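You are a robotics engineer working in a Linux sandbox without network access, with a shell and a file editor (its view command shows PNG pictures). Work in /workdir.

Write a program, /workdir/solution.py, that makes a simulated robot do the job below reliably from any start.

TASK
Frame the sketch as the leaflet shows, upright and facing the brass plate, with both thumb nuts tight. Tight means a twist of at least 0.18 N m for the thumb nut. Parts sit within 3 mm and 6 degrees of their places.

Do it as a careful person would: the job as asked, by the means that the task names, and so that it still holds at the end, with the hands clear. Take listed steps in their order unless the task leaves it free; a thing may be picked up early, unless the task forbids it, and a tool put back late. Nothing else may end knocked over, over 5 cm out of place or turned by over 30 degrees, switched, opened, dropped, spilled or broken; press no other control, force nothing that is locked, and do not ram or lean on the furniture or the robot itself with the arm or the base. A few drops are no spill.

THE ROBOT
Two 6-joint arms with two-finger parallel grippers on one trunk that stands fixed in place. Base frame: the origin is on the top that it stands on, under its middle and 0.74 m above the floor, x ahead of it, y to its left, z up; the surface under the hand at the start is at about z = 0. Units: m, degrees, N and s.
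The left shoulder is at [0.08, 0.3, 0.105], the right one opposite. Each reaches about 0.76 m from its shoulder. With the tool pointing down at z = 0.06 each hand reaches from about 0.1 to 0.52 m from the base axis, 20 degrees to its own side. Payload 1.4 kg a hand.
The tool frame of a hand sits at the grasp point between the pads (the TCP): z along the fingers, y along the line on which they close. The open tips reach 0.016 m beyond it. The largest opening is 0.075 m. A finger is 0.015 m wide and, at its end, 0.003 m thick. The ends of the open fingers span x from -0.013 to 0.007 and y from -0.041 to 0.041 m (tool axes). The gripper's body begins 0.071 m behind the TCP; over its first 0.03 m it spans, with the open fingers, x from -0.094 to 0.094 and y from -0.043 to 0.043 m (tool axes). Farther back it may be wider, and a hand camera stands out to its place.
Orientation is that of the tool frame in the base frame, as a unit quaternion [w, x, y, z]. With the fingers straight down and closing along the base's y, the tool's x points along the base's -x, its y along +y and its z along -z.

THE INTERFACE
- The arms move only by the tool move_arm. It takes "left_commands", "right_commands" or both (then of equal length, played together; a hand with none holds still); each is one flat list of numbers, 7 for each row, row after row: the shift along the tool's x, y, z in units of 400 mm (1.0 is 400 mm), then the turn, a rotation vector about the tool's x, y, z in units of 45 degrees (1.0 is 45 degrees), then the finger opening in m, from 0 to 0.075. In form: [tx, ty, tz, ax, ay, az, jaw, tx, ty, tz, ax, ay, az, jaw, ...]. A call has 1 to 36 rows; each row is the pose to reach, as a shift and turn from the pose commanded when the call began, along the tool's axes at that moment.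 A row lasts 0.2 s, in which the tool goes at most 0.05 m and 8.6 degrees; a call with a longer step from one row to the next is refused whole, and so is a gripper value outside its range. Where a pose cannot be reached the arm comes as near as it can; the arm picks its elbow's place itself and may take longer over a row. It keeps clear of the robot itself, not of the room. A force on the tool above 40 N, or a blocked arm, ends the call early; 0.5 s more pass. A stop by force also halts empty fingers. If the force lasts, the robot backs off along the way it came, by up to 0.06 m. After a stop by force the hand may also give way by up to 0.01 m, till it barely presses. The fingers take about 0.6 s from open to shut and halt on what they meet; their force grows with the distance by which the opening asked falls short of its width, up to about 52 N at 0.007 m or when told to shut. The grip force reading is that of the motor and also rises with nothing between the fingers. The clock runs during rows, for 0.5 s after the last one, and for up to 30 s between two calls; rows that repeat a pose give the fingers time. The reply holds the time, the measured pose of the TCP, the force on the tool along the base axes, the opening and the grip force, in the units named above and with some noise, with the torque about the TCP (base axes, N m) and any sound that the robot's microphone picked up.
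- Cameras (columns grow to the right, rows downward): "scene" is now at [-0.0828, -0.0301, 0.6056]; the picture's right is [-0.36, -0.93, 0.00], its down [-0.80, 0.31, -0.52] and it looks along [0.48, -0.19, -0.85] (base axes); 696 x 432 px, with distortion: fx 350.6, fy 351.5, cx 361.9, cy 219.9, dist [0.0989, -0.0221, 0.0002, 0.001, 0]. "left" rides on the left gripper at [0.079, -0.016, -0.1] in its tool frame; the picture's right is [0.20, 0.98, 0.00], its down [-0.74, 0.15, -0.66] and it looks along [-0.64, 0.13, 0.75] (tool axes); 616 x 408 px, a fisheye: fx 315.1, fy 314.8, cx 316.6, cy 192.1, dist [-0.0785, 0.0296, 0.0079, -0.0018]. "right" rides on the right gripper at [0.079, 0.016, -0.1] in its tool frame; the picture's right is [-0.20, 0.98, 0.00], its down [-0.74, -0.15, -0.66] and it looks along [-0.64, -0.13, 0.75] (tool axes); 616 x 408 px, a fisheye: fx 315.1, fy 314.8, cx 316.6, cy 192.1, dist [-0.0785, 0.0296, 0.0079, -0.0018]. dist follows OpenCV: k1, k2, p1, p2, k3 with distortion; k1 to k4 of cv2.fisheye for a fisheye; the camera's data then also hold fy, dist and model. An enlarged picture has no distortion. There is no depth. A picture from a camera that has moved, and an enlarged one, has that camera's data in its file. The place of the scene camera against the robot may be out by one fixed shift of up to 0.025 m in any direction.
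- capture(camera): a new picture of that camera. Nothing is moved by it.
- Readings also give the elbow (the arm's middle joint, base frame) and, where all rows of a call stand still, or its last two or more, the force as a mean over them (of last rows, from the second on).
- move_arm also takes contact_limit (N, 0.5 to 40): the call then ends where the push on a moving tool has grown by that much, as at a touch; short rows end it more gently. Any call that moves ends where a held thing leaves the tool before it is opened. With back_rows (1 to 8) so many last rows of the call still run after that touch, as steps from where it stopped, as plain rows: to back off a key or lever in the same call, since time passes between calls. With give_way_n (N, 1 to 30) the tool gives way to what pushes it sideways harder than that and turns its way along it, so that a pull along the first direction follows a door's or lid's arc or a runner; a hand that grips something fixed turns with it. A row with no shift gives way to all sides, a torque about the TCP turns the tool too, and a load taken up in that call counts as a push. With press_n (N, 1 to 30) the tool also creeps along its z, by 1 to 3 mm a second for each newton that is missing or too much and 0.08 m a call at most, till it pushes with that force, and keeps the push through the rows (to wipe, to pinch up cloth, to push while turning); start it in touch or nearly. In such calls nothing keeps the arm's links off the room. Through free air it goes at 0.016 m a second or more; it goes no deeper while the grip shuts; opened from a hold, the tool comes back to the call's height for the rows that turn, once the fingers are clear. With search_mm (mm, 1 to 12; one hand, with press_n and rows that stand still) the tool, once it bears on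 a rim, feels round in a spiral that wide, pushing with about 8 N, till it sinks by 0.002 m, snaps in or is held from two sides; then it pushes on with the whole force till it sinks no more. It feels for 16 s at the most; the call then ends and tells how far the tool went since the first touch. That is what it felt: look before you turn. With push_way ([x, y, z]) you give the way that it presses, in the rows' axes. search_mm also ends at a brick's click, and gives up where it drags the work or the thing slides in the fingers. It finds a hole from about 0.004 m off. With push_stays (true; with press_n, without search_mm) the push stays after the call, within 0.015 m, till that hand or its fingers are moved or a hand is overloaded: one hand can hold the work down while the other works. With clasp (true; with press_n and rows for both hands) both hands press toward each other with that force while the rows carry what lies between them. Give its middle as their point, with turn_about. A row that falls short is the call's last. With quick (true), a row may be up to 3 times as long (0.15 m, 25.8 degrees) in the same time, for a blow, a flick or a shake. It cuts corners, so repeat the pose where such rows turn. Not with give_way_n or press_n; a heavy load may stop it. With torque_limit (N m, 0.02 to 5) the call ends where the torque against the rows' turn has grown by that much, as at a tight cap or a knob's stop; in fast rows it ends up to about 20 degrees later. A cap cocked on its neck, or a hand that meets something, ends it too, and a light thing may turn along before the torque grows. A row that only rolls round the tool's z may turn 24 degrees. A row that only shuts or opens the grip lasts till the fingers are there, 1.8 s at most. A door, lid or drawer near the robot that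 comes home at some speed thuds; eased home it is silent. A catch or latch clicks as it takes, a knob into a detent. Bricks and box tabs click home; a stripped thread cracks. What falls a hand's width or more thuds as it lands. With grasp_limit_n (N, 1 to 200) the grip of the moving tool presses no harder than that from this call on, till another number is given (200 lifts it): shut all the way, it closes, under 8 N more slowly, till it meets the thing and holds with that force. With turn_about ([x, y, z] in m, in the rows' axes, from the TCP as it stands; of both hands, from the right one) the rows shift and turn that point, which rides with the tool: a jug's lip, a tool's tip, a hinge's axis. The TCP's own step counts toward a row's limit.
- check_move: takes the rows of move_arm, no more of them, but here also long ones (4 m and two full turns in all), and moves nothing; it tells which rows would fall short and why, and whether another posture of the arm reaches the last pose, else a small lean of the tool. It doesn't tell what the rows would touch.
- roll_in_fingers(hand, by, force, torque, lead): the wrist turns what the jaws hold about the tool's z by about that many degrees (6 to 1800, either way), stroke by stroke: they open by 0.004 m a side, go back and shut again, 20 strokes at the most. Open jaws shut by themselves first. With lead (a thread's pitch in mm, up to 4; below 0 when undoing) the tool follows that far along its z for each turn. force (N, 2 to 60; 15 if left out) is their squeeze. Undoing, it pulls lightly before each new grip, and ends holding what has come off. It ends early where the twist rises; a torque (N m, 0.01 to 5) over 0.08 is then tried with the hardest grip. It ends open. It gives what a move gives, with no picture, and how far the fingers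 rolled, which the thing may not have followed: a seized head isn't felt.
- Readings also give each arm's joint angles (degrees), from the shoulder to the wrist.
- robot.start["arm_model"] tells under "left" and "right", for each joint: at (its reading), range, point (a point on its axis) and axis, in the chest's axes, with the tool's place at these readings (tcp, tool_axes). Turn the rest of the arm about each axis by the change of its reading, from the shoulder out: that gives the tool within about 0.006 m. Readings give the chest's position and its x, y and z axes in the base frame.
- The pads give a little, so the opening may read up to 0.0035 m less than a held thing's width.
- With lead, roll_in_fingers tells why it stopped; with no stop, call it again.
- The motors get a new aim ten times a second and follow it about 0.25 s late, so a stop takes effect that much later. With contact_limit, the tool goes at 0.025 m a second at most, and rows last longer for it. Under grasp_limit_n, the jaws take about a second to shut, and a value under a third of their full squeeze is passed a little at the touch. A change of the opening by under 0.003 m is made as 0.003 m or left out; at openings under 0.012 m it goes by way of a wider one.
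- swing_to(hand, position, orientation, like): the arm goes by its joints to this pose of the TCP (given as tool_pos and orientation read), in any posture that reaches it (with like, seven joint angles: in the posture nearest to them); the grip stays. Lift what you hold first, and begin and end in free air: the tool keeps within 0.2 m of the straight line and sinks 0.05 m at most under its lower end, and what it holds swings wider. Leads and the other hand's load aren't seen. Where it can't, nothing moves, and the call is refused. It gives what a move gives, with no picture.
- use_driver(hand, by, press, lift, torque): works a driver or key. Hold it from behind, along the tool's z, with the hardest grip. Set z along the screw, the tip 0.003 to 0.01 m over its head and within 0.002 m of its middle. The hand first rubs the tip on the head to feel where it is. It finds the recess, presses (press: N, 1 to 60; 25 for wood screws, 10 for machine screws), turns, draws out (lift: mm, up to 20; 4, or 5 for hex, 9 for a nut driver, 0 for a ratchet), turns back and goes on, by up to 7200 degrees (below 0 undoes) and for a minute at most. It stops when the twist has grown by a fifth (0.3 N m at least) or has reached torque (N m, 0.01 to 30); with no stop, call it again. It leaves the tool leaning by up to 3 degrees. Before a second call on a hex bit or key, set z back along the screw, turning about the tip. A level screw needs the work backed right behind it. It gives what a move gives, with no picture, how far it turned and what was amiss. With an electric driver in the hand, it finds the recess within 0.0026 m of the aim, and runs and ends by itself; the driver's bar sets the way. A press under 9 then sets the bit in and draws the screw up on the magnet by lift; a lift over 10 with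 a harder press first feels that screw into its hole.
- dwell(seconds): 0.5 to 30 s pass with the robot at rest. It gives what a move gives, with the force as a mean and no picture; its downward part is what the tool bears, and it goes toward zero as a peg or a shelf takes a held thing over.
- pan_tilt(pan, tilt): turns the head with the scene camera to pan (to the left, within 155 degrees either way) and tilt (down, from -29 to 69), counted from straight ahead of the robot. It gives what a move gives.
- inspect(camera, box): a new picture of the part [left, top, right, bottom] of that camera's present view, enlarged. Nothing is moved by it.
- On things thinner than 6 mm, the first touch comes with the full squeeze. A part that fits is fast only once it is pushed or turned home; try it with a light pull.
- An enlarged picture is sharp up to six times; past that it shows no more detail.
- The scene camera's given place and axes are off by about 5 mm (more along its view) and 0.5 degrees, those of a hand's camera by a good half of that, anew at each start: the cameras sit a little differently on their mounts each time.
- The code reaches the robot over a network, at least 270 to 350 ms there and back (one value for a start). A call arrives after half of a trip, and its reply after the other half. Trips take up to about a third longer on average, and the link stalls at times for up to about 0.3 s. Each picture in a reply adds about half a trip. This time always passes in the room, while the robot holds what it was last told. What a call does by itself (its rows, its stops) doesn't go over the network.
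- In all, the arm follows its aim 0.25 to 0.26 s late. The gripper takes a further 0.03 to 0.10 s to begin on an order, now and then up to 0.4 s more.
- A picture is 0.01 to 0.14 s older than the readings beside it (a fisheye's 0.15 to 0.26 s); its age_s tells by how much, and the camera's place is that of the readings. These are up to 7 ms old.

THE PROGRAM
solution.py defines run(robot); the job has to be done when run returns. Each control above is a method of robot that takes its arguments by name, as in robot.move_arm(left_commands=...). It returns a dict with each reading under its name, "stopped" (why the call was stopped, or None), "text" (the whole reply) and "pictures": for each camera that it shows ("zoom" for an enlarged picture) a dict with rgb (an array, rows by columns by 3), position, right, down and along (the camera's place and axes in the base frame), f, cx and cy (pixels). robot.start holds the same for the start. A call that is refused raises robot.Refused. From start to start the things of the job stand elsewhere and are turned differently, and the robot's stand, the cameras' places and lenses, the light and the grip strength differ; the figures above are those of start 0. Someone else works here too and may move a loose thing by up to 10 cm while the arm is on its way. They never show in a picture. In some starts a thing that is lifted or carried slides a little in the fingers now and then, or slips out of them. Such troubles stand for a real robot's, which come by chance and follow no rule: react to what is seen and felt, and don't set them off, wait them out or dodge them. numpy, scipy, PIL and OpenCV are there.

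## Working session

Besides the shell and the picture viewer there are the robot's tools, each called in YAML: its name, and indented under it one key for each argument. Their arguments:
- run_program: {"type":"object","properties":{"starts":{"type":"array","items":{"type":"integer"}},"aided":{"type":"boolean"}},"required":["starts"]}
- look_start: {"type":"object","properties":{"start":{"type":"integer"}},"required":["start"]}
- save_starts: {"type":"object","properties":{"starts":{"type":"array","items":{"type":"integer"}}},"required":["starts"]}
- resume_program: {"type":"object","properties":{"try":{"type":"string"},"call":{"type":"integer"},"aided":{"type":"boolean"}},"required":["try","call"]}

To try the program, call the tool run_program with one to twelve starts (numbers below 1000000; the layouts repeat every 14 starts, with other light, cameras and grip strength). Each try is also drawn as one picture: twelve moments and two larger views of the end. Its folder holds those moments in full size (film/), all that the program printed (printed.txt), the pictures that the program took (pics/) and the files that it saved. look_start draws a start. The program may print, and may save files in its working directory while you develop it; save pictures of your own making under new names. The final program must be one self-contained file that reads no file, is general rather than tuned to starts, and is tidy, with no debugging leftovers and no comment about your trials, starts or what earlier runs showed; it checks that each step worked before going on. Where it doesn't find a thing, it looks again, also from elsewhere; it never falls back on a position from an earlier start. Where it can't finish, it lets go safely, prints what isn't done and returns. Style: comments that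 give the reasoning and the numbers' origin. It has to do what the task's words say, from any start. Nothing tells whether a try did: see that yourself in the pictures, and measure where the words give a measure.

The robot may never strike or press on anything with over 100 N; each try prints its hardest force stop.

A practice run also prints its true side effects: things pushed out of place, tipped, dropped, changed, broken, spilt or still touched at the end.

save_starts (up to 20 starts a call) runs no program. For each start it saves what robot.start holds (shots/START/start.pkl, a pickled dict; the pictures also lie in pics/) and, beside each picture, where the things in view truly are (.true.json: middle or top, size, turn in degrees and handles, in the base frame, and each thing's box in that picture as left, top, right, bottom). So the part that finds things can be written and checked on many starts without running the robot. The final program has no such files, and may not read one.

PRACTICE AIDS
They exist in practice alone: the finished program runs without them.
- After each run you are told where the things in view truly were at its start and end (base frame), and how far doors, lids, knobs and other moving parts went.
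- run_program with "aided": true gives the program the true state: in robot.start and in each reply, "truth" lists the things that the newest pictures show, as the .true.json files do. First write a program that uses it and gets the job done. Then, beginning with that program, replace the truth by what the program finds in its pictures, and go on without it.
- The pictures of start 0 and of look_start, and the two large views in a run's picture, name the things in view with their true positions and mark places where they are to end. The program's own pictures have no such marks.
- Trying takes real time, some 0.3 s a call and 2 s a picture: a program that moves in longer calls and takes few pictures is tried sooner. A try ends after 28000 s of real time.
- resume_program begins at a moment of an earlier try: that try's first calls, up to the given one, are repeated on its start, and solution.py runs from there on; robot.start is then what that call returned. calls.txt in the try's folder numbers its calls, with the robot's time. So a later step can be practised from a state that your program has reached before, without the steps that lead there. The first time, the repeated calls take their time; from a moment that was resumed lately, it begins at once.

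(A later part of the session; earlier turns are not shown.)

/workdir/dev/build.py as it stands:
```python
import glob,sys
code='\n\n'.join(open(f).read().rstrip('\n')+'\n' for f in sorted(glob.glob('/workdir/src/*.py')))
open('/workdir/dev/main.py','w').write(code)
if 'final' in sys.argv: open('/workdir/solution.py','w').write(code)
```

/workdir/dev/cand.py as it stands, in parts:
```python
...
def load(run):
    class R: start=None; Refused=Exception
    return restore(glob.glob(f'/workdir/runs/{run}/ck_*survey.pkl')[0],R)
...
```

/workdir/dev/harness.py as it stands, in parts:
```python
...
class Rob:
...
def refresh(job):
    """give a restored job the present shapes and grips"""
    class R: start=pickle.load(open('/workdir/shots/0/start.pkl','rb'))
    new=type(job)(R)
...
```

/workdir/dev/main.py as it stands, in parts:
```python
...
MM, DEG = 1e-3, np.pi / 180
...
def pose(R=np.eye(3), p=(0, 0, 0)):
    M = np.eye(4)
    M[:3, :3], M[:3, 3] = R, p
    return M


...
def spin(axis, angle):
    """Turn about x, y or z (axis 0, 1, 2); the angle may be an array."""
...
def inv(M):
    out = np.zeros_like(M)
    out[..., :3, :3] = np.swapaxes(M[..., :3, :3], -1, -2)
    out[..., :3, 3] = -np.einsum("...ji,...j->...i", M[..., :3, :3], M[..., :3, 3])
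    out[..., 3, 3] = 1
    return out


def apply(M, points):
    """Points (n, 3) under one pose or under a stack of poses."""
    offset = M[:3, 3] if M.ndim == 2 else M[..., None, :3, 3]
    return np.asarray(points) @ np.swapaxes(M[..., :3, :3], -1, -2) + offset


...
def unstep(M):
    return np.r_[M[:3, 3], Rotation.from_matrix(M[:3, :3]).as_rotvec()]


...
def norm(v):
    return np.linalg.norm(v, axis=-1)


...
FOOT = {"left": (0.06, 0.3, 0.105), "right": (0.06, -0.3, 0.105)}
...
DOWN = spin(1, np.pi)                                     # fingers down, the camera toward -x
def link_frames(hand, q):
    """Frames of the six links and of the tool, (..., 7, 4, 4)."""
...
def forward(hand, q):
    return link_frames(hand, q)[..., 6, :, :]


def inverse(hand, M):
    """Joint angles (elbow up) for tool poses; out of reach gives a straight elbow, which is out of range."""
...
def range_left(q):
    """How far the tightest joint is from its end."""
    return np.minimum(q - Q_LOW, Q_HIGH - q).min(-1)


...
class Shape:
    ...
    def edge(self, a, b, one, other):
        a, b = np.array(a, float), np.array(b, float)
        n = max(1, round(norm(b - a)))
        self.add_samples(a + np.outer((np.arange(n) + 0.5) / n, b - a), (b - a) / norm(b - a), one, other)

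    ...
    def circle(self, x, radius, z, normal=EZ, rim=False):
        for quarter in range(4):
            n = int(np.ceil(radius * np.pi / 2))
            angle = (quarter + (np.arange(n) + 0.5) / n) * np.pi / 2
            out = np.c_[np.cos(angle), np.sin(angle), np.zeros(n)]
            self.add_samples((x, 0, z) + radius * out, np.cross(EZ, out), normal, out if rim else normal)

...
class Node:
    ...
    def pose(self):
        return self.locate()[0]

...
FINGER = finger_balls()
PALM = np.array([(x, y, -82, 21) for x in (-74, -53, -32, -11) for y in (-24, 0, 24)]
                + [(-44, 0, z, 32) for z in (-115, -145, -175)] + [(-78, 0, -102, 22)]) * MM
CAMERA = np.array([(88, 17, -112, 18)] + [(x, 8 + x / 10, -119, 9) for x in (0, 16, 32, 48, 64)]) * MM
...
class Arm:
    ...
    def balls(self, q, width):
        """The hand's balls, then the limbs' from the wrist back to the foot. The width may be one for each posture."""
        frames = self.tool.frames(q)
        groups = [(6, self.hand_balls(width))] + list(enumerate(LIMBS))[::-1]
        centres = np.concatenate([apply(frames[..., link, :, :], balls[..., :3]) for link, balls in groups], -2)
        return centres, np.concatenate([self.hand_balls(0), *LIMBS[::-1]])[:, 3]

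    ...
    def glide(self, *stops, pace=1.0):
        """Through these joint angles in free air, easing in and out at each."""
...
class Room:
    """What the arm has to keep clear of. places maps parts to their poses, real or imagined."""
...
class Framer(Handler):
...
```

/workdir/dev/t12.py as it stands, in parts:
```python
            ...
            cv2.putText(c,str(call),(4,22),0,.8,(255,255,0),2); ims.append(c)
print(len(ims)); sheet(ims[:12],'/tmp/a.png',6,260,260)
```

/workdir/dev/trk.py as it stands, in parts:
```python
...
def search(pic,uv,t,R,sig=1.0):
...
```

```bash
cd /workdir; python dev/build.py; cat > solution.py <<'E'
import sys; sys.path.insert(0,'/workdir/dev')
from harness import *
def run(robot):
    j=Framer(Rob(robot)); arm=j.arm
    arm.glide(arm.q - np.array([0, 30, 0, 0, 0, 0]) * DEG)
    rng=np.random.default_rng(1); out=[]
    for turn in (60,0,-60):
      q0=np.array([turn,-10,100,80,0,0])*DEG
      arm.glide(q0); n=0
      while n<250:
        az=(turn+rng.uniform(-35,35))*DEG; r=rng.uniform(0.05,0.2); z=rng.uniform(0.015,0.2)
        M=pose(p=np.array(FOOT['right'])*(1,1,0)+(r*np.cos(az),r*np.sin(az),z))@spin(2,rng.uniform(0,7))@spin(1,rng.uniform(0,70)*DEG)@spin(2,rng.uniform(0,7))@DOWN
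        q=inverse('right',M)
        if range_left(q)<1*DEG: continue
        path=arm.aim+np.outer(np.linspace(0,1,37)[1:]**0.5,q-arm.aim)
        moves=np.array([unstep(M) for M in inv(forward('right',arm.aim))@forward('right',path)])
        if norm(moves[:,3:]).max()>170*DEG: continue
        jaw=rng.choice([0.02,0.045,0.06])
        rows=np.c_[moves[:,:3]/0.4,moves[:,3:]/(45*DEG),np.full(36,jaw)]
        try: o=robot.check_move(right_commands=rows.ravel().tolist())
        except robot.Refused as e: print(e); continue
        out.append((path,jaw,o['text'])); n+=1
    pickle.dump(out,open('self.pkl','wb'))
    for o in out[:12]: print(o[2][:300])
E
```

```text
(no output)
```

run_program:
  starts: [0]
  aided: true

```text
start 0: the program ran to its end; ended at 270 s after 754 calls; force stops 0; side effects: none; picture: runs/032_start0/film.png
truly, at the start (base frame, m): frame base middle [0.248, -0.14, 0.073], turned -89.0 degrees; frame side middle [0.163, -0.452, 0.051], turned -73.0 degrees; frame side middle [0.151, -0.144, 0.018], turned 126.0 degrees; ball and cone sketch middle [0.419, -0.072, 0.053], turned -84.0 degrees; window mount middle [0.379, -0.076, 0.053], turned -84.0 degrees; acrylic pane middle [0.34, -0.08, 0.053], turned -84.0 degrees; top rail middle [0.186, 0.103, 0.007], turned -9.0 degrees; thumb nut middle [0.113, -0.113, 0.009], turned -145.0 degrees; thumb nut middle [0.361, -0.305, 0.009], turned 15.0 degrees; manikin chest middle [0.351, 0.31, 0.05], turned -90.0 degrees; manikin forearm middle [0.281, 0.277, 0.052], turned -90.0 degrees; manikin forearm middle [0.281, 0.347, 0.052], turned -90.0 degrees; manikin thigh middle [0.351, 0.425, 0.05], turned -90.0 degrees; peg board middle [0.283, 0.35, 0.021],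 turned -90.0 degrees; manikin shin middle [0.288, 0.425, 0.05], turned -90.0 degrees; manikin upper arm middle [0.213, 0.313, 0.033], turned -90.0 degrees
truly, at the end (base frame, m): frame base middle [0.248, -0.14, 0.073], turned -89.0 degrees; frame side middle [0.163, -0.452, 0.051], turned -73.0 degrees; frame side middle [0.151, -0.144, 0.018], turned 126.0 degrees; ball and cone sketch middle [0.419, -0.072, 0.053], turned -84.0 degrees; window mount middle [0.379, -0.076, 0.053], turned -84.0 degrees; acrylic pane middle [0.34, -0.08, 0.053], turned -84.0 degrees; top rail middle [0.186, 0.103, 0.007], turned -9.0 degrees; thumb nut middle [0.113, -0.113, 0.009], turned -145.0 degrees; thumb nut middle [0.361, -0.305, 0.009], turned 15.0 degrees; manikin chest middle [0.351, 0.31, 0.05], turned -90.0 degrees; manikin forearm middle [0.281, 0.277, 0.052], turned -90.0 degrees; manikin forearm middle [0.281, 0.347, 0.052], turned -90.0 degrees; manikin thigh middle [0.351, 0.425, 0.05], turned -90.0 degrees; peg board middle [0.283, 0.35, 0.021], turned -90.0 degrees; manikin shin middle [0.288, 0.425, 0.05], turned -90.0 degrees; manikin upper arm middle [0.213, 0.313, 0.033], turned -90.0 degrees
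every row is in reach
right hand would fall short: row 12, 13, 14, 15, 16, 17, 18, 19, 20, 21, 22, 23, 24, 25, 26, 27, 28, 29, 30, 31, 32, 33, 34, 35, 36 (row 12: the arm would meet the robot's body; short by 0.002 m and 3.0 degrees; no clear posture reaches the last pose from here)
every row is in reach
right hand would fall short: row 19, 20, 21, 22, 23, 24, 25, 26, 27, 28, 29, 30, 31, 32, 33, 34, 35, 36 (row 19: the arm would meet the robot's body; short by 0.004 m and 0.0 degrees; no clear posture reaches the last pose from here)
right hand would fall short: row 19, 20, 21, 22, 23, 24, 25, 26, 27, 28, 29, 30, 31, 32, 33, 34, 35, 36 (row 19: the arm would meet the robot's body; short by 0.005 m and 2.0 degrees; no clear posture reaches the last pose from here)
right hand would fall short: row 15, 16, 17, 18, 19, 20, 21, 22, 23, 24, 25, 26, 27, 28, 29, 30, 31, 32, 33, 34, 35, 36 (row 15: the arm would meet the robot's body; short by 0.004 m and 4.0 degrees; no clear posture reaches the last pose from here)
every row is in reach
every row is in reach
every row is in reach
every row is in reach
every row is in reach
every row is in reach
```

```bash
cd /workdir; cat > dev/s1.py <<'E'
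import sys,re,pickle,collections; sys.path.insert(0,'/workdir/dev')
from main import *
np.set_printoptions(suppress=True,linewidth=200,precision=0)
D=pickle.load(open('/workdir/runs/032_start0/self.pkl','rb'))
print(collections.Counter(re.sub(r'[\d.]+,? ?','',t) for _,_,t in D))
class R: start=pickle.load(open('/workdir/shots/0/start.pkl','rb'))
j=Framer(R); arm=j.arm
ok=[];bad=[]
for path,jaw,t in D:
    m=re.search(r'short: row (\d+)',t)
    if not m: ok+=[(q,jaw) for q in path[20::3]]; continue
    i=int(m.group(1))-1
    if 'body' not in t: continue
    ok+=[(q,jaw) for q in path[max(i-6,0):i]]; bad.append((path[i],jaw))
pickle.dump((ok,bad),open('/tmp/okbad.pkl','wb'))
room=Room(j,{})
def gaps(L):
    q=np.array([a for a,b in L]); w=np.array([b for a,b in L])
    c,r=arm.balls(q,w); c,r=c[:,:-5],r[:-5]
    g=room.gaps(c,r); return g,c,r,q
g,c,r,q=gaps(bad); nf=2*len(FINGER)
print(len(ok),len(bad),nf,len(PALM),len(CAMERA))
print(np.percentile(g.min(1),[0,5,25,50,75,95,100])/MM)
for i in np.argsort(-g.min(1))[:60:2]:
    k=g[i].argmin(); print(q[i]/DEG,int(g[i,k]/MM),k-nf,(c[i,k]-arm.foot*(1,1,0))/MM)
g,c,r,q=gaps(ok)
print(np.percentile(g.min(1),[0,5,25,50,75,95,100])/MM)
E
python dev/s1.py
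```

```text
Counter({'every row is in reach': 421, "right hand would fall short: row (row : the arm would meet the robot's body; short by m and degrees; no clear posture reaches the last pose from here)": 189, "right hand would fall short: row (row : the arm would meet the robot's body; short by m and degrees; no clear posture reaches the last pose from here; it does with the tool turned by [-] degrees about the base axes)": 57, "right hand would fall short: row (row : the arm would meet the robot's body; short by m and degrees; no clear posture reaches the last pose from here; it does with the tool turned by [--] degrees about the base axes)": 43, "right hand would fall short: row (row : the arm would meet the robot's body; short by m and degrees; no clear posture reaches the last pose from here; it does with the tool turned by [] degrees about the base axes)": 27, "right hand would fall short: row (row : the arm would meet the robot's body; short by m and degrees; no clear posture reaches the last pose from here; it does with the tool turned by [---] degrees about the base axes)": 10, "right hand would fall short: row (row : the arm would meet the robot's body; short by m and degrees; another posture of the arm reaches the last pose)": 3})
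4500 329 88 16 6
[-27. -14.  -3.   5.  16.  31.  41.]
[-117.    2.  128.   78.  -12.   31.] 41 -41 [  -6. -101.   64.]
[-108.  -25.  138.   67.   -7.   63.] 38 -1 [  -2. -111.  129.]
[ 48. -26. 144.  65. -21. -90.] 37 -87 [ 65. 111.  26.]
[-66. -28. 138.  69.   3. -70.] 36 -45 [  13. -108.  136.]
[-71.   2. 127.  74.  -2.  24.] 34 -44 [  32. -107.   46.]
[-56. -22. 129.  83. -25. -14.] 33 -6 [ 73. -73. 152.]
[-42.  -0. 129.  83. -33. -23.] 32 16 [ 47. -44. 210.]
[ 31. -21. 131.  77.  12.   2.] 31 16 [ 22.  23. 210.]
[ 40.  12. 127.  76. -20. -55.] 31 -85 [61. 92. 31.]
[-68. -40. 149.  57.   0. -82.] 29 14 [  43. -109.  221.]
[ 94. -38. 141.  67.   0. -77.] 28 -46 [  6. 101. 134.]
[ 25. -11. 154.  52. -44.  58.] 28 -15 [ 55. 109.  36.]
[-76.   4. 129.  70.   3.  19.] 27 -41 [   4. -112.   36.]
[ 29. -15. 135.  84. -10.  69.] 26 9 [ 69.  80. 161.]
[ -14.  -12.  136.   83.  -18. -109.] 26 -88 [86. -6. 45.]
[-106.   -8.  137.   80.  -14.   49.] 25 -6 [ 20. -94. 121.]
[  7. -18. 129.  84. -16. -15.] 24 -41 [83. 18. 83.]
[-18. -33. 131.  78.   5.  -7.] 24 11 [102. -20. 190.]
[-28.  -1. 131.  78. -33. -17.] 24 16 [ 63. -22. 202.]
[ -8. -41. 130.  83. -39. -27.] 24 9 [ 98.  11. 205.]
[-63. -29. 139.  75.  29.  86.] 23 9 [ 35. -96. 148.]
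[-62. -42. 151.  56.  11. -73.] 22 14 [ 55. -99. 214.]
[ 52.   8. 129.  80. -18. -57.] 22 -44 [50. 94. 28.]
[ 58.  -2. 130.  80. -12.   8.] 22 -41 [15. 81. 67.]
[-15.  20. 133.  73.  25. -26.] 22 -88 [ 48. -83.  30.]
[-53.  10. 127.  81.   7. -29.] 21 -85 [ 27. -77.  60.]
[-68. -10. 142.  69. -49. -80.] 21 16 [ -6. -97.  68.]
[-25. -11. 147.  74.  37. -59.] 20 2 [ 79. -61.  91.]
[ 39. -28. 140.  75.   3. -74.] 20 11 [ 92.  36. 150.]
[ 13. -18. 135.  74.   4. -19.] 19 16 [ 38. -23. 198.]
[-25.  -4.  12.  28.  48.  66.  68.]
```

```bash
cd /workdir; cat > dev/s2.py <<'E'
import sys,pickle; sys.path.insert(0,'/workdir/dev')
from main import *
from scipy.optimize import least_squares
np.set_printoptions(suppress=True,linewidth=200,precision=0)
ok,bad=pickle.load(open('/tmp/okbad.pkl','rb'))
ok=ok[::2]
Q=np.array([a for a,b in bad+ok]); W=np.array([b for a,b in bad+ok]); nb=len(bad)
F=link_frames('right',Q); F[...,:2,3]-=FOOT['right'][:2]
def seg(p,a,b):
    d=b-a; t=np.clip(((p-a)*d).sum(-1)/((d*d).sum(-1)+1e-12),0,1); return norm(p-a-t[...,None]*d)
def model(x,K):
    H=x[:4*K].reshape(K,4)*MM; b=x[4*K:]*MM
    c=apply(F[:,6],H[:,:3])
    d1=seg(c,np.array([b[0],0,b[1]]),np.array([b[0],0,b[2]]))-0.05
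    ua=apply(F[:,1],np.array([[b[3],0,b[4]],[b[5],0,0.264]]))
    d2=seg(c,ua[:,:1],ua[:,1:])-b[6]
    return np.stack([d1,d2],-1)-H[:,3,None]
def res(x,K):
    g=model(x,K).min((1,2))/MM
    return np.r_[g[:nb]+2,np.minimum(g[nb:],0)*0.7,(x-x0)*0.01]
best=None
rng=np.random.default_rng(0)
for K in (2,3,4,6):
  best=None
  for t in range(6):
    H=np.array([(0,0,-10,40),(-40,0,-70,60),(70,15,-110,30),(-40,0,-130,50),(-20,25,-30,30),(-20,-25,-30,30)][:K])+rng.normal(size=(K,4))*12
    x0=np.r_[H.ravel(),0,0,105,0,0,0,45]
    r=least_squares(res,x0,args=(K,),loss='soft_l1',f_scale=3,max_nfev=40)
    if best is None or r.cost<best.cost: best=r
  x=best.x; m=model(x,K); g=m.min((1,2))/MM
  print(K,best.cost,x[:4*K].reshape(K,4).tolist().__repr__()[:0],x[:4*K].reshape(K,4),x[4*K:],'bad',np.percentile(g[:nb],[0,5,50,95,99,100]),'ok',np.percentile(g[nb:],[0,1,5]))
  print(np.bincount(m[:nb].reshape(nb,-1).argmin(1),minlength=2*K).reshape(K,2).T)
E
python dev/s2.py
```

```text
2 797.4657251408389  [[ -37.    2. -237.   90.]
 [ -43.    0. -234.   96.]] [ 17.   0.  73. -28. 261. -26. 180.] bad [-3. -2. -1.  3.  7. 15.] ok [-3. -2. -1.]
[[  0   1]
 [152 176]]
3 792.123020386895  [[  -8.  -24.  -28.   18.]
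 [ -43.    0. -234.  109.]
 [ -38.    2. -237.  104.]] [ 23.  -2.  52. -27. 263. -26. 167.] bad [-3. -2. -1.  3.  7. 15.] ok [-3. -2. -1.]
[[  2   1   0]
 [  0 163 163]]
4 1649.6238442045708  [[ -52.   -2. -169.   87.]
 [ -40.    0. -165.   83.]
 [ -28.    3. -165.   84.]
 [ -50.   13. -133.   51.]] [ 26.  -0.  38. 112. -53. 269. -79.] bad [-5. -3. -0.  6.  9. 14.] ok [-6. -4. -2.]
[[  1   0   2   0]
 [ 92 137  97   0]]
6 815.5755263700376  [[ -25.    6. -152.   89.]
 [ -43.    0. -236.  136.]
 [  -8.  -20. -109.  102.]
 [ -42.    3. -141.   48.]
 [  -4.   32.  -53.    4.]
 [ -44.  -27.  -69.   10.]] [-49.   0.  25. -26. 264. -26. 139.] bad [-3. -2. -1.  3.  7. 15.] ok [-3. -2. -2.]
[[  0   1   2   0   0   0]
 [  0 326   0   0   0   0]]
```

```bash
cd /workdir; cat > dev/s2.py <<'E'
import sys,pickle,re; sys.path.insert(0,'/workdir/dev')
from main import *
from scipy.optimize import least_squares
np.set_printoptions(suppress=True,linewidth=200,precision=0)
D=pickle.load(open('/workdir/runs/032_start0/self.pkl','rb'))
ok=[];bad=[];edge=[]
for path,jaw,t in D:
    m=re.search(r'short: row (\d+)',t)
    if not m: ok+=[(q,jaw) for q in path[29::6]]; continue
    i=int(m.group(1))-1
    ok+=[(q,jaw) for q in path[max(i-3,0):i:2]]; bad+=[(q,jaw) for q in path[i:i+3:2]]; edge.append(((path[i]+path[max(i-1,0)])/2,jaw))
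Q=np.array([a for a,b in bad+ok+edge]); W=np.array([b for a,b in bad+ok+edge]); nb=len(bad); ne=len(edge)
F=link_frames('right',Q); F[...,:2,3]-=FOOT['right'][:2]
def seg(p,a,b):
    d=b-a; t=np.clip(((p-a)*d).sum(-1)/((d*d).sum(-1)+1e-12),0,1); return norm(p-a-t[...,None]*d)
def model(x,K):
    H=x[:4*K].reshape(K,4)*MM; b=x[4*K:]*MM
    c=apply(F[:,6],H[:,:3])
    d1=seg(c,np.array([b[0],0,b[1]]),np.array([b[0],0,b[2]]))-0.05
    ua=apply(F[:,1],np.array([[b[3],0,b[4]],[b[5],0,0.264]]))
    d2=seg(c,ua[:,:1],ua[:,1:])-b[6]
    return np.stack([d1,d2],-1)-H[:,3,None]
def res(x,K):
    g=model(x,K).min((1,2))/MM
    return np.r_[np.maximum(g[:nb]+4,0),np.minimum(g[nb:-ne]-4,0),(x-x0)*0.03]
if __name__=='__main__':
 rng=np.random.default_rng(0)
 for K in (2,3,4,6,8):
  best=None
  for t in range(6):
    H=np.array([(0,0,-10,40),(-40,0,-70,60),(70,15,-110,30),(-40,0,-130,50),(-20,25,-30,30),(-20,-25,-30,30),(-80,25,-60,30),(-80,-25,-60,30)][:K])+rng.normal(size=(K,4))*8
    x0=np.r_[H.ravel(),0,0,105,0,0,0,45]
    r=least_squares(res,x0,args=(K,),loss='soft_l1',f_scale=3,max_nfev=60)
    if best is None or r.cost<best.cost: best=r
  x=best.x; m=model(x,K); g=m.min((1,2))/MM
  print(K,best.cost,x[:4*K].reshape(K,4),x[4*K:],'edge',np.percentile(g[-ne:],[0,5,50,95,99,100]),'ok',np.percentile(g[nb:-ne],[0,1,5]))
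  print(np.bincount(m[-ne:].reshape(ne,-1).argmin(1),minlength=2*K).reshape(K,2).T)
E
python dev/s2.py
```

```text
2 8397.53746896143 [[ -50.   -1.  -60.   81.]
 [ -39.    1. -230.   66.]] [ -6.   0.  98. -11. 238.  -2. 179.] edge [-24.  -2.   1.   6.   9.  17.] ok [-22.  -2.  -1.]
[[ 19   1]
 [  0 309]]
3 9616.179561769328 [[ -30.    4.  -34.  140.]
 [ -36.    1.  -95.  153.]
 [  57.   15. -124.  117.]] [-59.  -4.  -4.  52.  15.  14. -77.] edge [-42. -14.   0.  15.  37.  64.] ok [-40. -17.  -4.]
[[ 75   6   4]
 [ 45  73 126]]
4 9538.447626293833 [[ -31.    4.  -34.  136.]
 [ -36.    1.  -97.  147.]
 [  53.   15. -126.  113.]
 [  24.  -21. -150.  103.]] [-57.   2.   2.  57.  18.  21. -75.] edge [-41. -13.   0.  16.  39.  63.] ok [-39. -15.  -4.]
[[ 75   6   3   0]
 [ 41  77 124   3]]
6 8637.597404940745 [[  -6.  -35.  -22.   87.]
 [ -40.    1.  -82.  135.]
 [  77.   19. -114.   86.]
 [ -44.   -8. -136.   38.]
 [  -7.   41.  -12.   84.]
 [ -34.  -33.  -55.   21.]] [-38.  11.  11.  15.  10. -20. -32.] edge [-51.  -9.  -0.  13.  44.  65.] ok [-50. -11.  -2.]
[[ 38  10   6   0  52   0]
 [ 29  43 131   0  20   0]]
8 8206.194957217636 [[ -12.  -30.  -16.   92.]
 [ -11.  -38.  -67.   96.]
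 [  71.   17. -117.   95.]
 [ -52.   11. -131.   46.]
 [ -29.   18.  -78.  122.]
 [ -11.  -15.  -34.   31.]
 [ -11.   40.   -8.   87.]
 [ -59.  -22.  -80.  113.]] [-43.   7.   7.  29.   4.  -9. -46.] edge [-51.  -9.   0.  13.  44.  65.] ok [-49. -10.  -2.]
[[ 36   3   7   0   4   0  45   3]
 [ 23  18 133   0  31   0  15  11]]
```

```bash
cd /workdir; cat > dev/s3.py <<'E'
import sys,pickle,re; sys.path.insert(0,'/workdir/dev')
from main import *
np.set_printoptions(suppress=True,linewidth=200,precision=0)
ok,bad=pickle.load(open('/tmp/okbad.pkl','rb'))
class R: start=pickle.load(open('/workdir/shots/0/start.pkl','rb'))
j=Framer(R); arm=j.arm
def B(L):
    q=np.array([a for a,b in L]); w=np.array([b for a,b in L]); c,r=arm.balls(q,w); return q,c[:,:-5]-arm.foot*(1,1,0),r[:-5]
q,c,r=B(ok); qb,cb,_=B(bad)
rows=[]
for rot in (0,1):
    cc=apply(spin(2,-q[:,0]*rot),c) if False else np.einsum('nij,nkj->nki',spin(2,-q[:,0]*rot)[:,:3,:3],c)
    ims=[]
    for z in (0.02,0.05,0.08,0.11,0.14,0.17):
        im=np.zeros((300,300,3),np.uint8)
        P=cc.reshape(-1,3); R_=np.tile(r,len(cc)); h=R_**2-(P[:,2]-z)**2; k=h>0
        for p,rr in zip(P[k],np.sqrt(h[k])): cv2.circle(im,(int(150-p[1]*1000),int(150-p[0]*1000)),int(rr*1000),(200,200,200),-1)
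        cv2.circle(im,(150,150),58,(0,0,255),1); cv2.circle(im,(150,150),100,(0,200,0),1); cv2.putText(im,str(z),(2,14),0,.5,(0,255,255),1); ims.append(im)
    rows.append(np.hstack(ims))
cv2.imwrite('/tmp/a.png',np.vstack(rows))
E
python dev/s3.py
```

```text
(no output)
```

View /tmp/a.png

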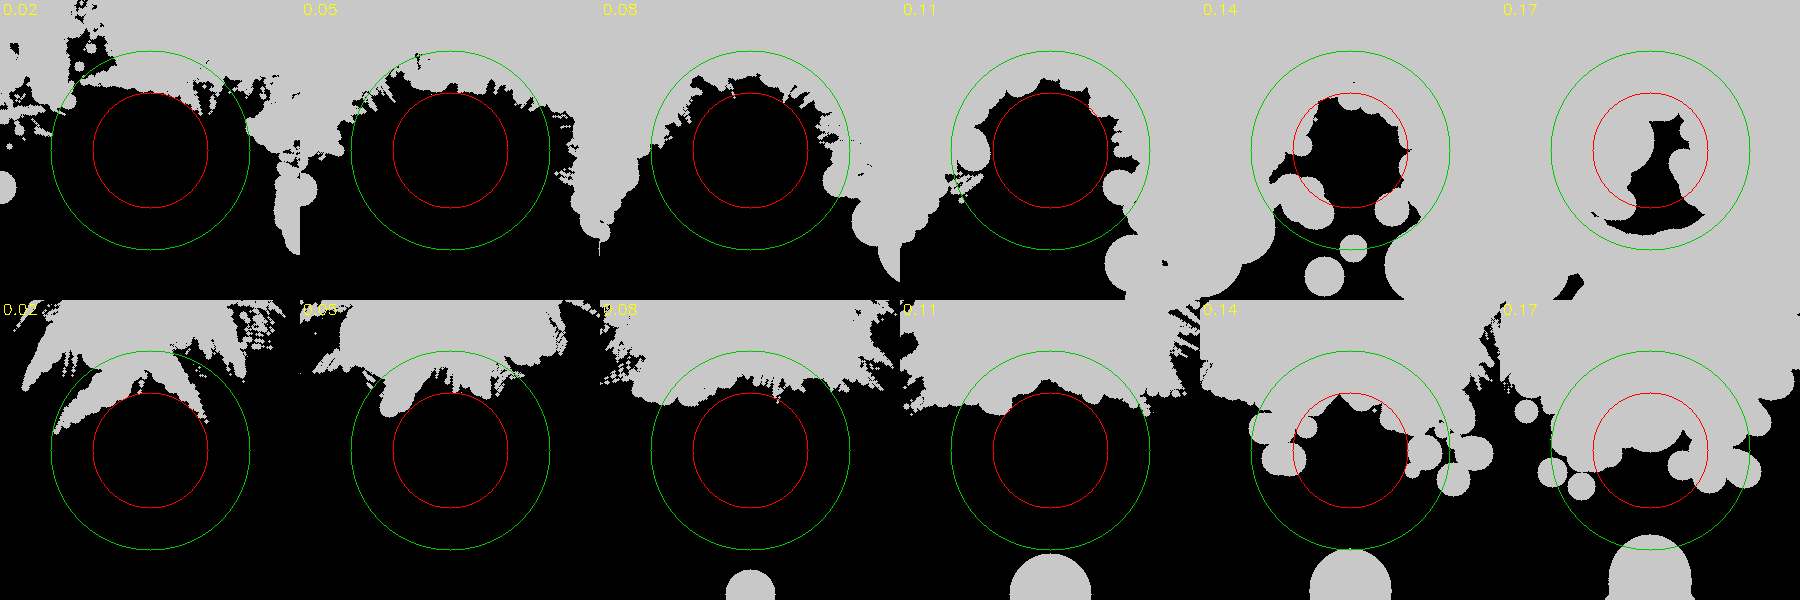

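```bash
cd /workdir; cat > dev/s4.py <<'E'
import sys,pickle,re; sys.path.insert(0,'/workdir/dev')
from main import *
from scipy.optimize import least_squares
np.set_printoptions(suppress=True,linewidth=200,precision=0)
D=pickle.load(open('/workdir/runs/032_start0/self.pkl','rb'))
ok=[];bad=[];edge=[]
for path,jaw,t in D:
    m=re.search(r'short: row (\d+)',t)
    if not m: ok+=[(q,jaw) for q in path[29::6]]; continue
    i=int(m.group(1))-1
    edge.append(((path[i]+path[max(i-1,0)])/2,jaw))
class R: start=pickle.load(open('/workdir/shots/0/start.pkl','rb'))
j=Framer(R); arm=j.arm
def B(L):
    q=np.array([a for a,b in L]); w=np.array([b for a,b in L]); c,r=arm.balls(q,w); return q,c[:,:-5]-arm.foot*(1,1,0),r[:-5]
q,c,r=B(edge); qo,co,_=B(ok)
def gap(c,x):
    R,Z,px,py,pz=x*MM
    a=np.maximum(norm(c[...,:2])-R,c[...,2]-Z)
    b=norm(np.maximum(abs(c)-(px,py,pz),0))
    return np.stack([a,b],-1)-r[:,None]
for x in ([58,160,46,110,16],[75,160,46,110,16],[75,160,55,115,50],[75,170,55,115,60],[70,160,55,120,60],[80,170,55,120,60]):
    G=gap(c,np.array(x)); g=G.min((1,2))/MM; print(x,np.percentile(g,[0,5,25,50,75,90,95,99,100]),(gap(co,np.array(x)).min((1,2))<4*MM).mean().round(2).__repr__())
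for i in np.argsort(-g)[:30]:
    k=G[i].min(1).argmin(); print(q[i]/DEG,int(g[i]),k-88,c[i,k]/MM, G[i,k].argmin())
E
python dev/s4.py; python - <<'E'
import pickle
s=pickle.load(open('/workdir/shots/0/start.pkl','rb'))
print(s['arm_model']['right'])
E
```

```text
[58, 160, 46, 110, 16] [-26. -13.  -1.   8.  18.  27.  33.  52.  66.] np.float64(0.05)
[75, 160, 46, 110, 16] [-35. -25. -14.  -4.   6.  18.  24.  48.  65.] np.float64(0.18)
[75, 160, 55, 115, 50] [-35. -25. -14.  -5.   3.  10.  16.  29.  49.] np.float64(0.19)
[75, 170, 55, 115, 60] [-39. -27. -17.  -8.  -1.   7.  13.  25.  49.] np.float64(0.24)
[70, 160, 55, 120, 60] [-33. -20. -10.  -3.   3.  11.  16.  32.  54.] np.float64(0.17)
[80, 170, 55, 120, 60] [-43. -30. -20. -11.  -3.   3.   9.  22.  44.] np.float64(0.3)
[ 92.   6. 113.  73.  12. -19.] 44 16 [ 33. 139. 208.] 0
[ 99.   1. 125.  68.  16. -57.] 43 -85 [ 50. 165.  54.] 1
[ 93.  18. 113.  77.  21. -19.] 42 -85 [ 50. 164.  48.] 1
[-42.  -0. 129.  83. -33. -23.] 22 20 [ 82. -66. 202.] 0
[ 97.   7. 122.  78.  15. -47.] 20 -85 [ 54. 142.  64.] 1
[ 30. -20. 131.  77.  12.   2.] 19 -65 [ 97.  38. 105.] 0
[108. -11. 133.  69.   8. -58.] 18 -75 [ 16. 141.  61.] 1
[ 15. -11. 129.  82. -23. -20.] 17 -36 [76. 64. 85.] 0
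[ 98.   3. 131.  82.  23. -28.] 16 -64 [ 30. 122.  83.] 1
[-28.  -1. 130.  78. -33. -17.] 14 16 [ 63. -22. 203.] 0
[-54. -22. 128.  83. -24. -14.] 14 -6 [ 76. -74. 154.] 0
[ 77. -23. 131.  81.  30.  18.] 13 16 [-16.  30. 201.] 0
[-91. -21. 131.  77.  -9.  -5.] 12 -44 [  12. -106.   75.] 1
[ 92.  26. 114.  84.  18. -29.] 11 -85 [ 52. 134.  54.] 1
[ 24. -26. 131.  78.   0.  -9.] 11 -65 [ 74.  61. 112.] 0
[ 54. -32. 131.  76.  -4. -10.] 10 11 [ 46. 102. 188.] 0
[  0. -11. 133.  74.   8.  -7.] 9 16 [ 47.  -7. 198.] 0
[-115.  -41.  155.   42.  -21.   51.] 8 14 [ -53. -108.  198.] 0
[-12. -30. 132.  76.   0. -12.] 8 11 [109.  -6. 181.] 0
[ 52. -22. 132.  71.  -1.  -5.] 7 -88 [ 49. 118.  70.] 1
[ -7. -41. 130.  83. -39. -27.] 7 -1 [101.  11. 183.] 0
[-15. -15. 129.  84.   6. -33.] 6 -85 [ 69. -55.  91.] 0
[-20.  -7. 137.  80.  24. -35.] 6 -45 [ 68. -74. 135.] 0
[  3.  -2. 131.  79. -18. -19.] 6 -41 [81. 36. 58.] 0
[  1. -30. 129.  82.   7.  -1.] 5 11 [105.  16. 195.] 0
[ -14.  -12.  136.   83.  -18. -108.] 5 -87 [87. -9. 44.] 0
[-70. -29. 136.  73.  -5.   2.] 5 -41 [ 40. -91.  68.] 1
[ 30. -15. 135.  83. -10.  68.] 4 -88 [ 45. 108.  67.] 1
[ 40.  12. 127.  76. -20. -54.] 4 -85 [61. 93. 32.] 1
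[  8. -17. 129.  84. -16. -15.] 4 -41 [84. 19. 84.] 0
{'at': [0.45, 25.67, 0.0, 73.67, 81.77, 89.41, 0.75], 'range': [[-148.0, 173.0], [-88.0, 118.0], [0.0, 0.0], [2.0, 175.0], [-88.0, 88.0], [2.0, 178.0], [-118.0, 118.0]], 'point': [[0.06, -0.3, -0.0409], [0.08, -0.2998, 0.0], [0.08, -0.2998, 0.0], [0.1944, -0.2989, 0.238], [0.4459, -0.297, 0.2574], [0.4839, -0.2967, 0.1826], [0.4437, -0.2966, 0.1481]], 'axis': [[0.0, 0.0, 1.0], [-0.0078, 1.0, 0.0], [0.0, 0.0, 0.0], [-0.0078, 1.0, 0.0], [-0.0078, 1.0, 0.0], [-0.9998, -0.0078, 0.0195], [-0.0196, 0.0102, -0.9998]], 'slides': [False, False, False, False, False, False, False], 'tcp': [0.3972, -0.2951, 0.018], 'tool_axes': [[-0.9998, 0.0054, 0.0197], [0.0056, 0.9999, 0.0101], [-0.0196, 0.0102, -0.9998]]}
```

```bash
cd /workdir; cat >> dev/s4.py <<'E'
print()
def gap2(q,c,x,ru):
    F=link_frames('right',q); F[...,:2,3]-=FOOT['right'][:2]
    L=np.einsum('nij,nkj->nki',inv(F[:,1])[:,:3,:3],c)+inv(F[:,1])[:,None,:3,3]
    L[...,2]-=np.clip(L[...,2],0,0.264)
    u=norm(L)-ru*MM-r; u[:,110:]=1
    P=cdist((c+arm.foot*(1,1,0)).reshape(-1,3),POLE[:,:3])-POLE[:,3]
    return np.concatenate([gap(c,np.array(x)),u[...,None],(P.min(1).reshape(u.shape)-r)[...,None]],-1)
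for x,ru in (([75,160,55,115,50],42),([75,160,55,115,50],50),([75,150,55,115,50],60),([72,130,55,115,50],60),([75,130,55,120,60],65),([78,130,55,125,60],60)):
    G=gap2(q,c,x,ru); g=G.min((1,2))/MM; print(x,ru,np.percentile(g,[0,5,25,50,75,90,95,99,100]),float((gap2(qo,co,x,ru).min((1,2))<4*MM).mean().round(2)))
for i in np.argsort(-g)[:20]:
    k=G[i].min(1).argmin(); print(q[i]/DEG,int(g[i]),k-88,c[i,k]/MM, G[i,k].argmin(), c[i,104]/MM)
E
python dev/s4.py | tail -27
```

```text
[75, 160, 55, 115, 50] 42 [-35. -25. -15. -10.  -4.   3.   7.  11.  16.] 0.22
[75, 160, 55, 115, 50] 50 [-35. -25. -19. -14.  -5.   2.   7.  11.  16.] 0.25
[75, 150, 55, 115, 50] 60 [-34. -31. -25. -16.  -6.   1.   6.  11.  16.] 0.26
[72, 130, 55, 115, 50] 60 [-34. -31. -24. -14.  -4.   5.   8.  12.  24.] 0.23
[75, 130, 55, 120, 60] 65 [-39. -36. -29. -19.  -7.   0.   3.   7.  16.] 0.29
[78, 130, 55, 125, 60] 60 [-34. -31. -25. -14.  -6.   1.   4.   8.  16.] 0.27
[ 92.   6. 113.  73.  12. -19.] 16 -49 [-42. 269. 115.] 3 [ 33. 139. 208.]
[ 93.  18. 113.  77.  21. -19.] 11 -49 [-18. 256.  63.] 3 [ 36. 158. 198.]
[-115.  -41.  155.   42.  -21.   51.] 11 -6 [   2. -137.   80.] 1 [  87. -111.  153.]
[-15. -15. 129.  84.   6. -33.] 8 -85 [ 69. -55.  91.] 0 [ 31. -74. 236.]
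[-20.  -7. 137.  80.  24. -35.] 8 -45 [ 68. -74. 135.] 0 [ 32. -96. 229.]
[ -14.  -12.  136.   83.  -18. -108.] 7 -87 [87. -9. 44.] 0 [ 120. -141.  117.]
[ 10. -46. 138.  85. -34.  62.] 7 -10 [ 70.  53. 149.] 0 [  9. 137. 287.]
[ 32. -45. 132.  80.   1.  55.] 6 -16 [ 56.  66. 144.] 0 [-26. 123. 223.]
[ -9. -28. 129.  83.   9.  57.] 6 -16 [ 91.  -9. 135.] 0 [ 95.  96. 208.]
[-14. -19. 132.  83.  -5.  57.] 5 -6 [ 95.  13. 144.] 0 [121.  99. 216.]
[-57. -31. 147.  65.  -8.  76.] 5 6 [ 72. -77. 124.] 0 [179. -19. 171.]
[-83. -70. 148.  61. -20. -79.] 4 -45 [ 13. -94. 149.] 0 [-90. -90. 153.]
[ 39. -45. 137.  74. -13. -62.] 4 -55 [ 72.  58. 134.] 0 [ 90. -47. 179.]
[ 43. -30. 137.  79.  -2.  86.] 4 -3 [ 68.  69. 147.] 0 [  6. 189. 195.]
[-41. -44. 139.  72.  -4. -62.] 4 -50 [ 56. -76. 140.] 0 [ -37. -108.  186.]
[ 30. -15. 135.  83. -10.  68.] 4 -88 [ 45. 108.  67.] 1 [ 37. 178. 206.]
[ 40.  12. 127.  76. -20. -54.] 4 -85 [61. 93. 32.] 1 [136.  19. 141.]
[ 92.  26. 114.  84.  18. -29.] 3 24 [-14. 340.  89.] 3 [ 56. 177. 199.]
[ 48. -35. 135.  77.   1.  58.] 3 -6 [ 42.  82. 146.] 0 [-42. 133. 205.]
[-87. -59. 146.  69. -24.  61.] 3 -3 [ 37. -83. 147.] 0 [136. -13. 225.]
```

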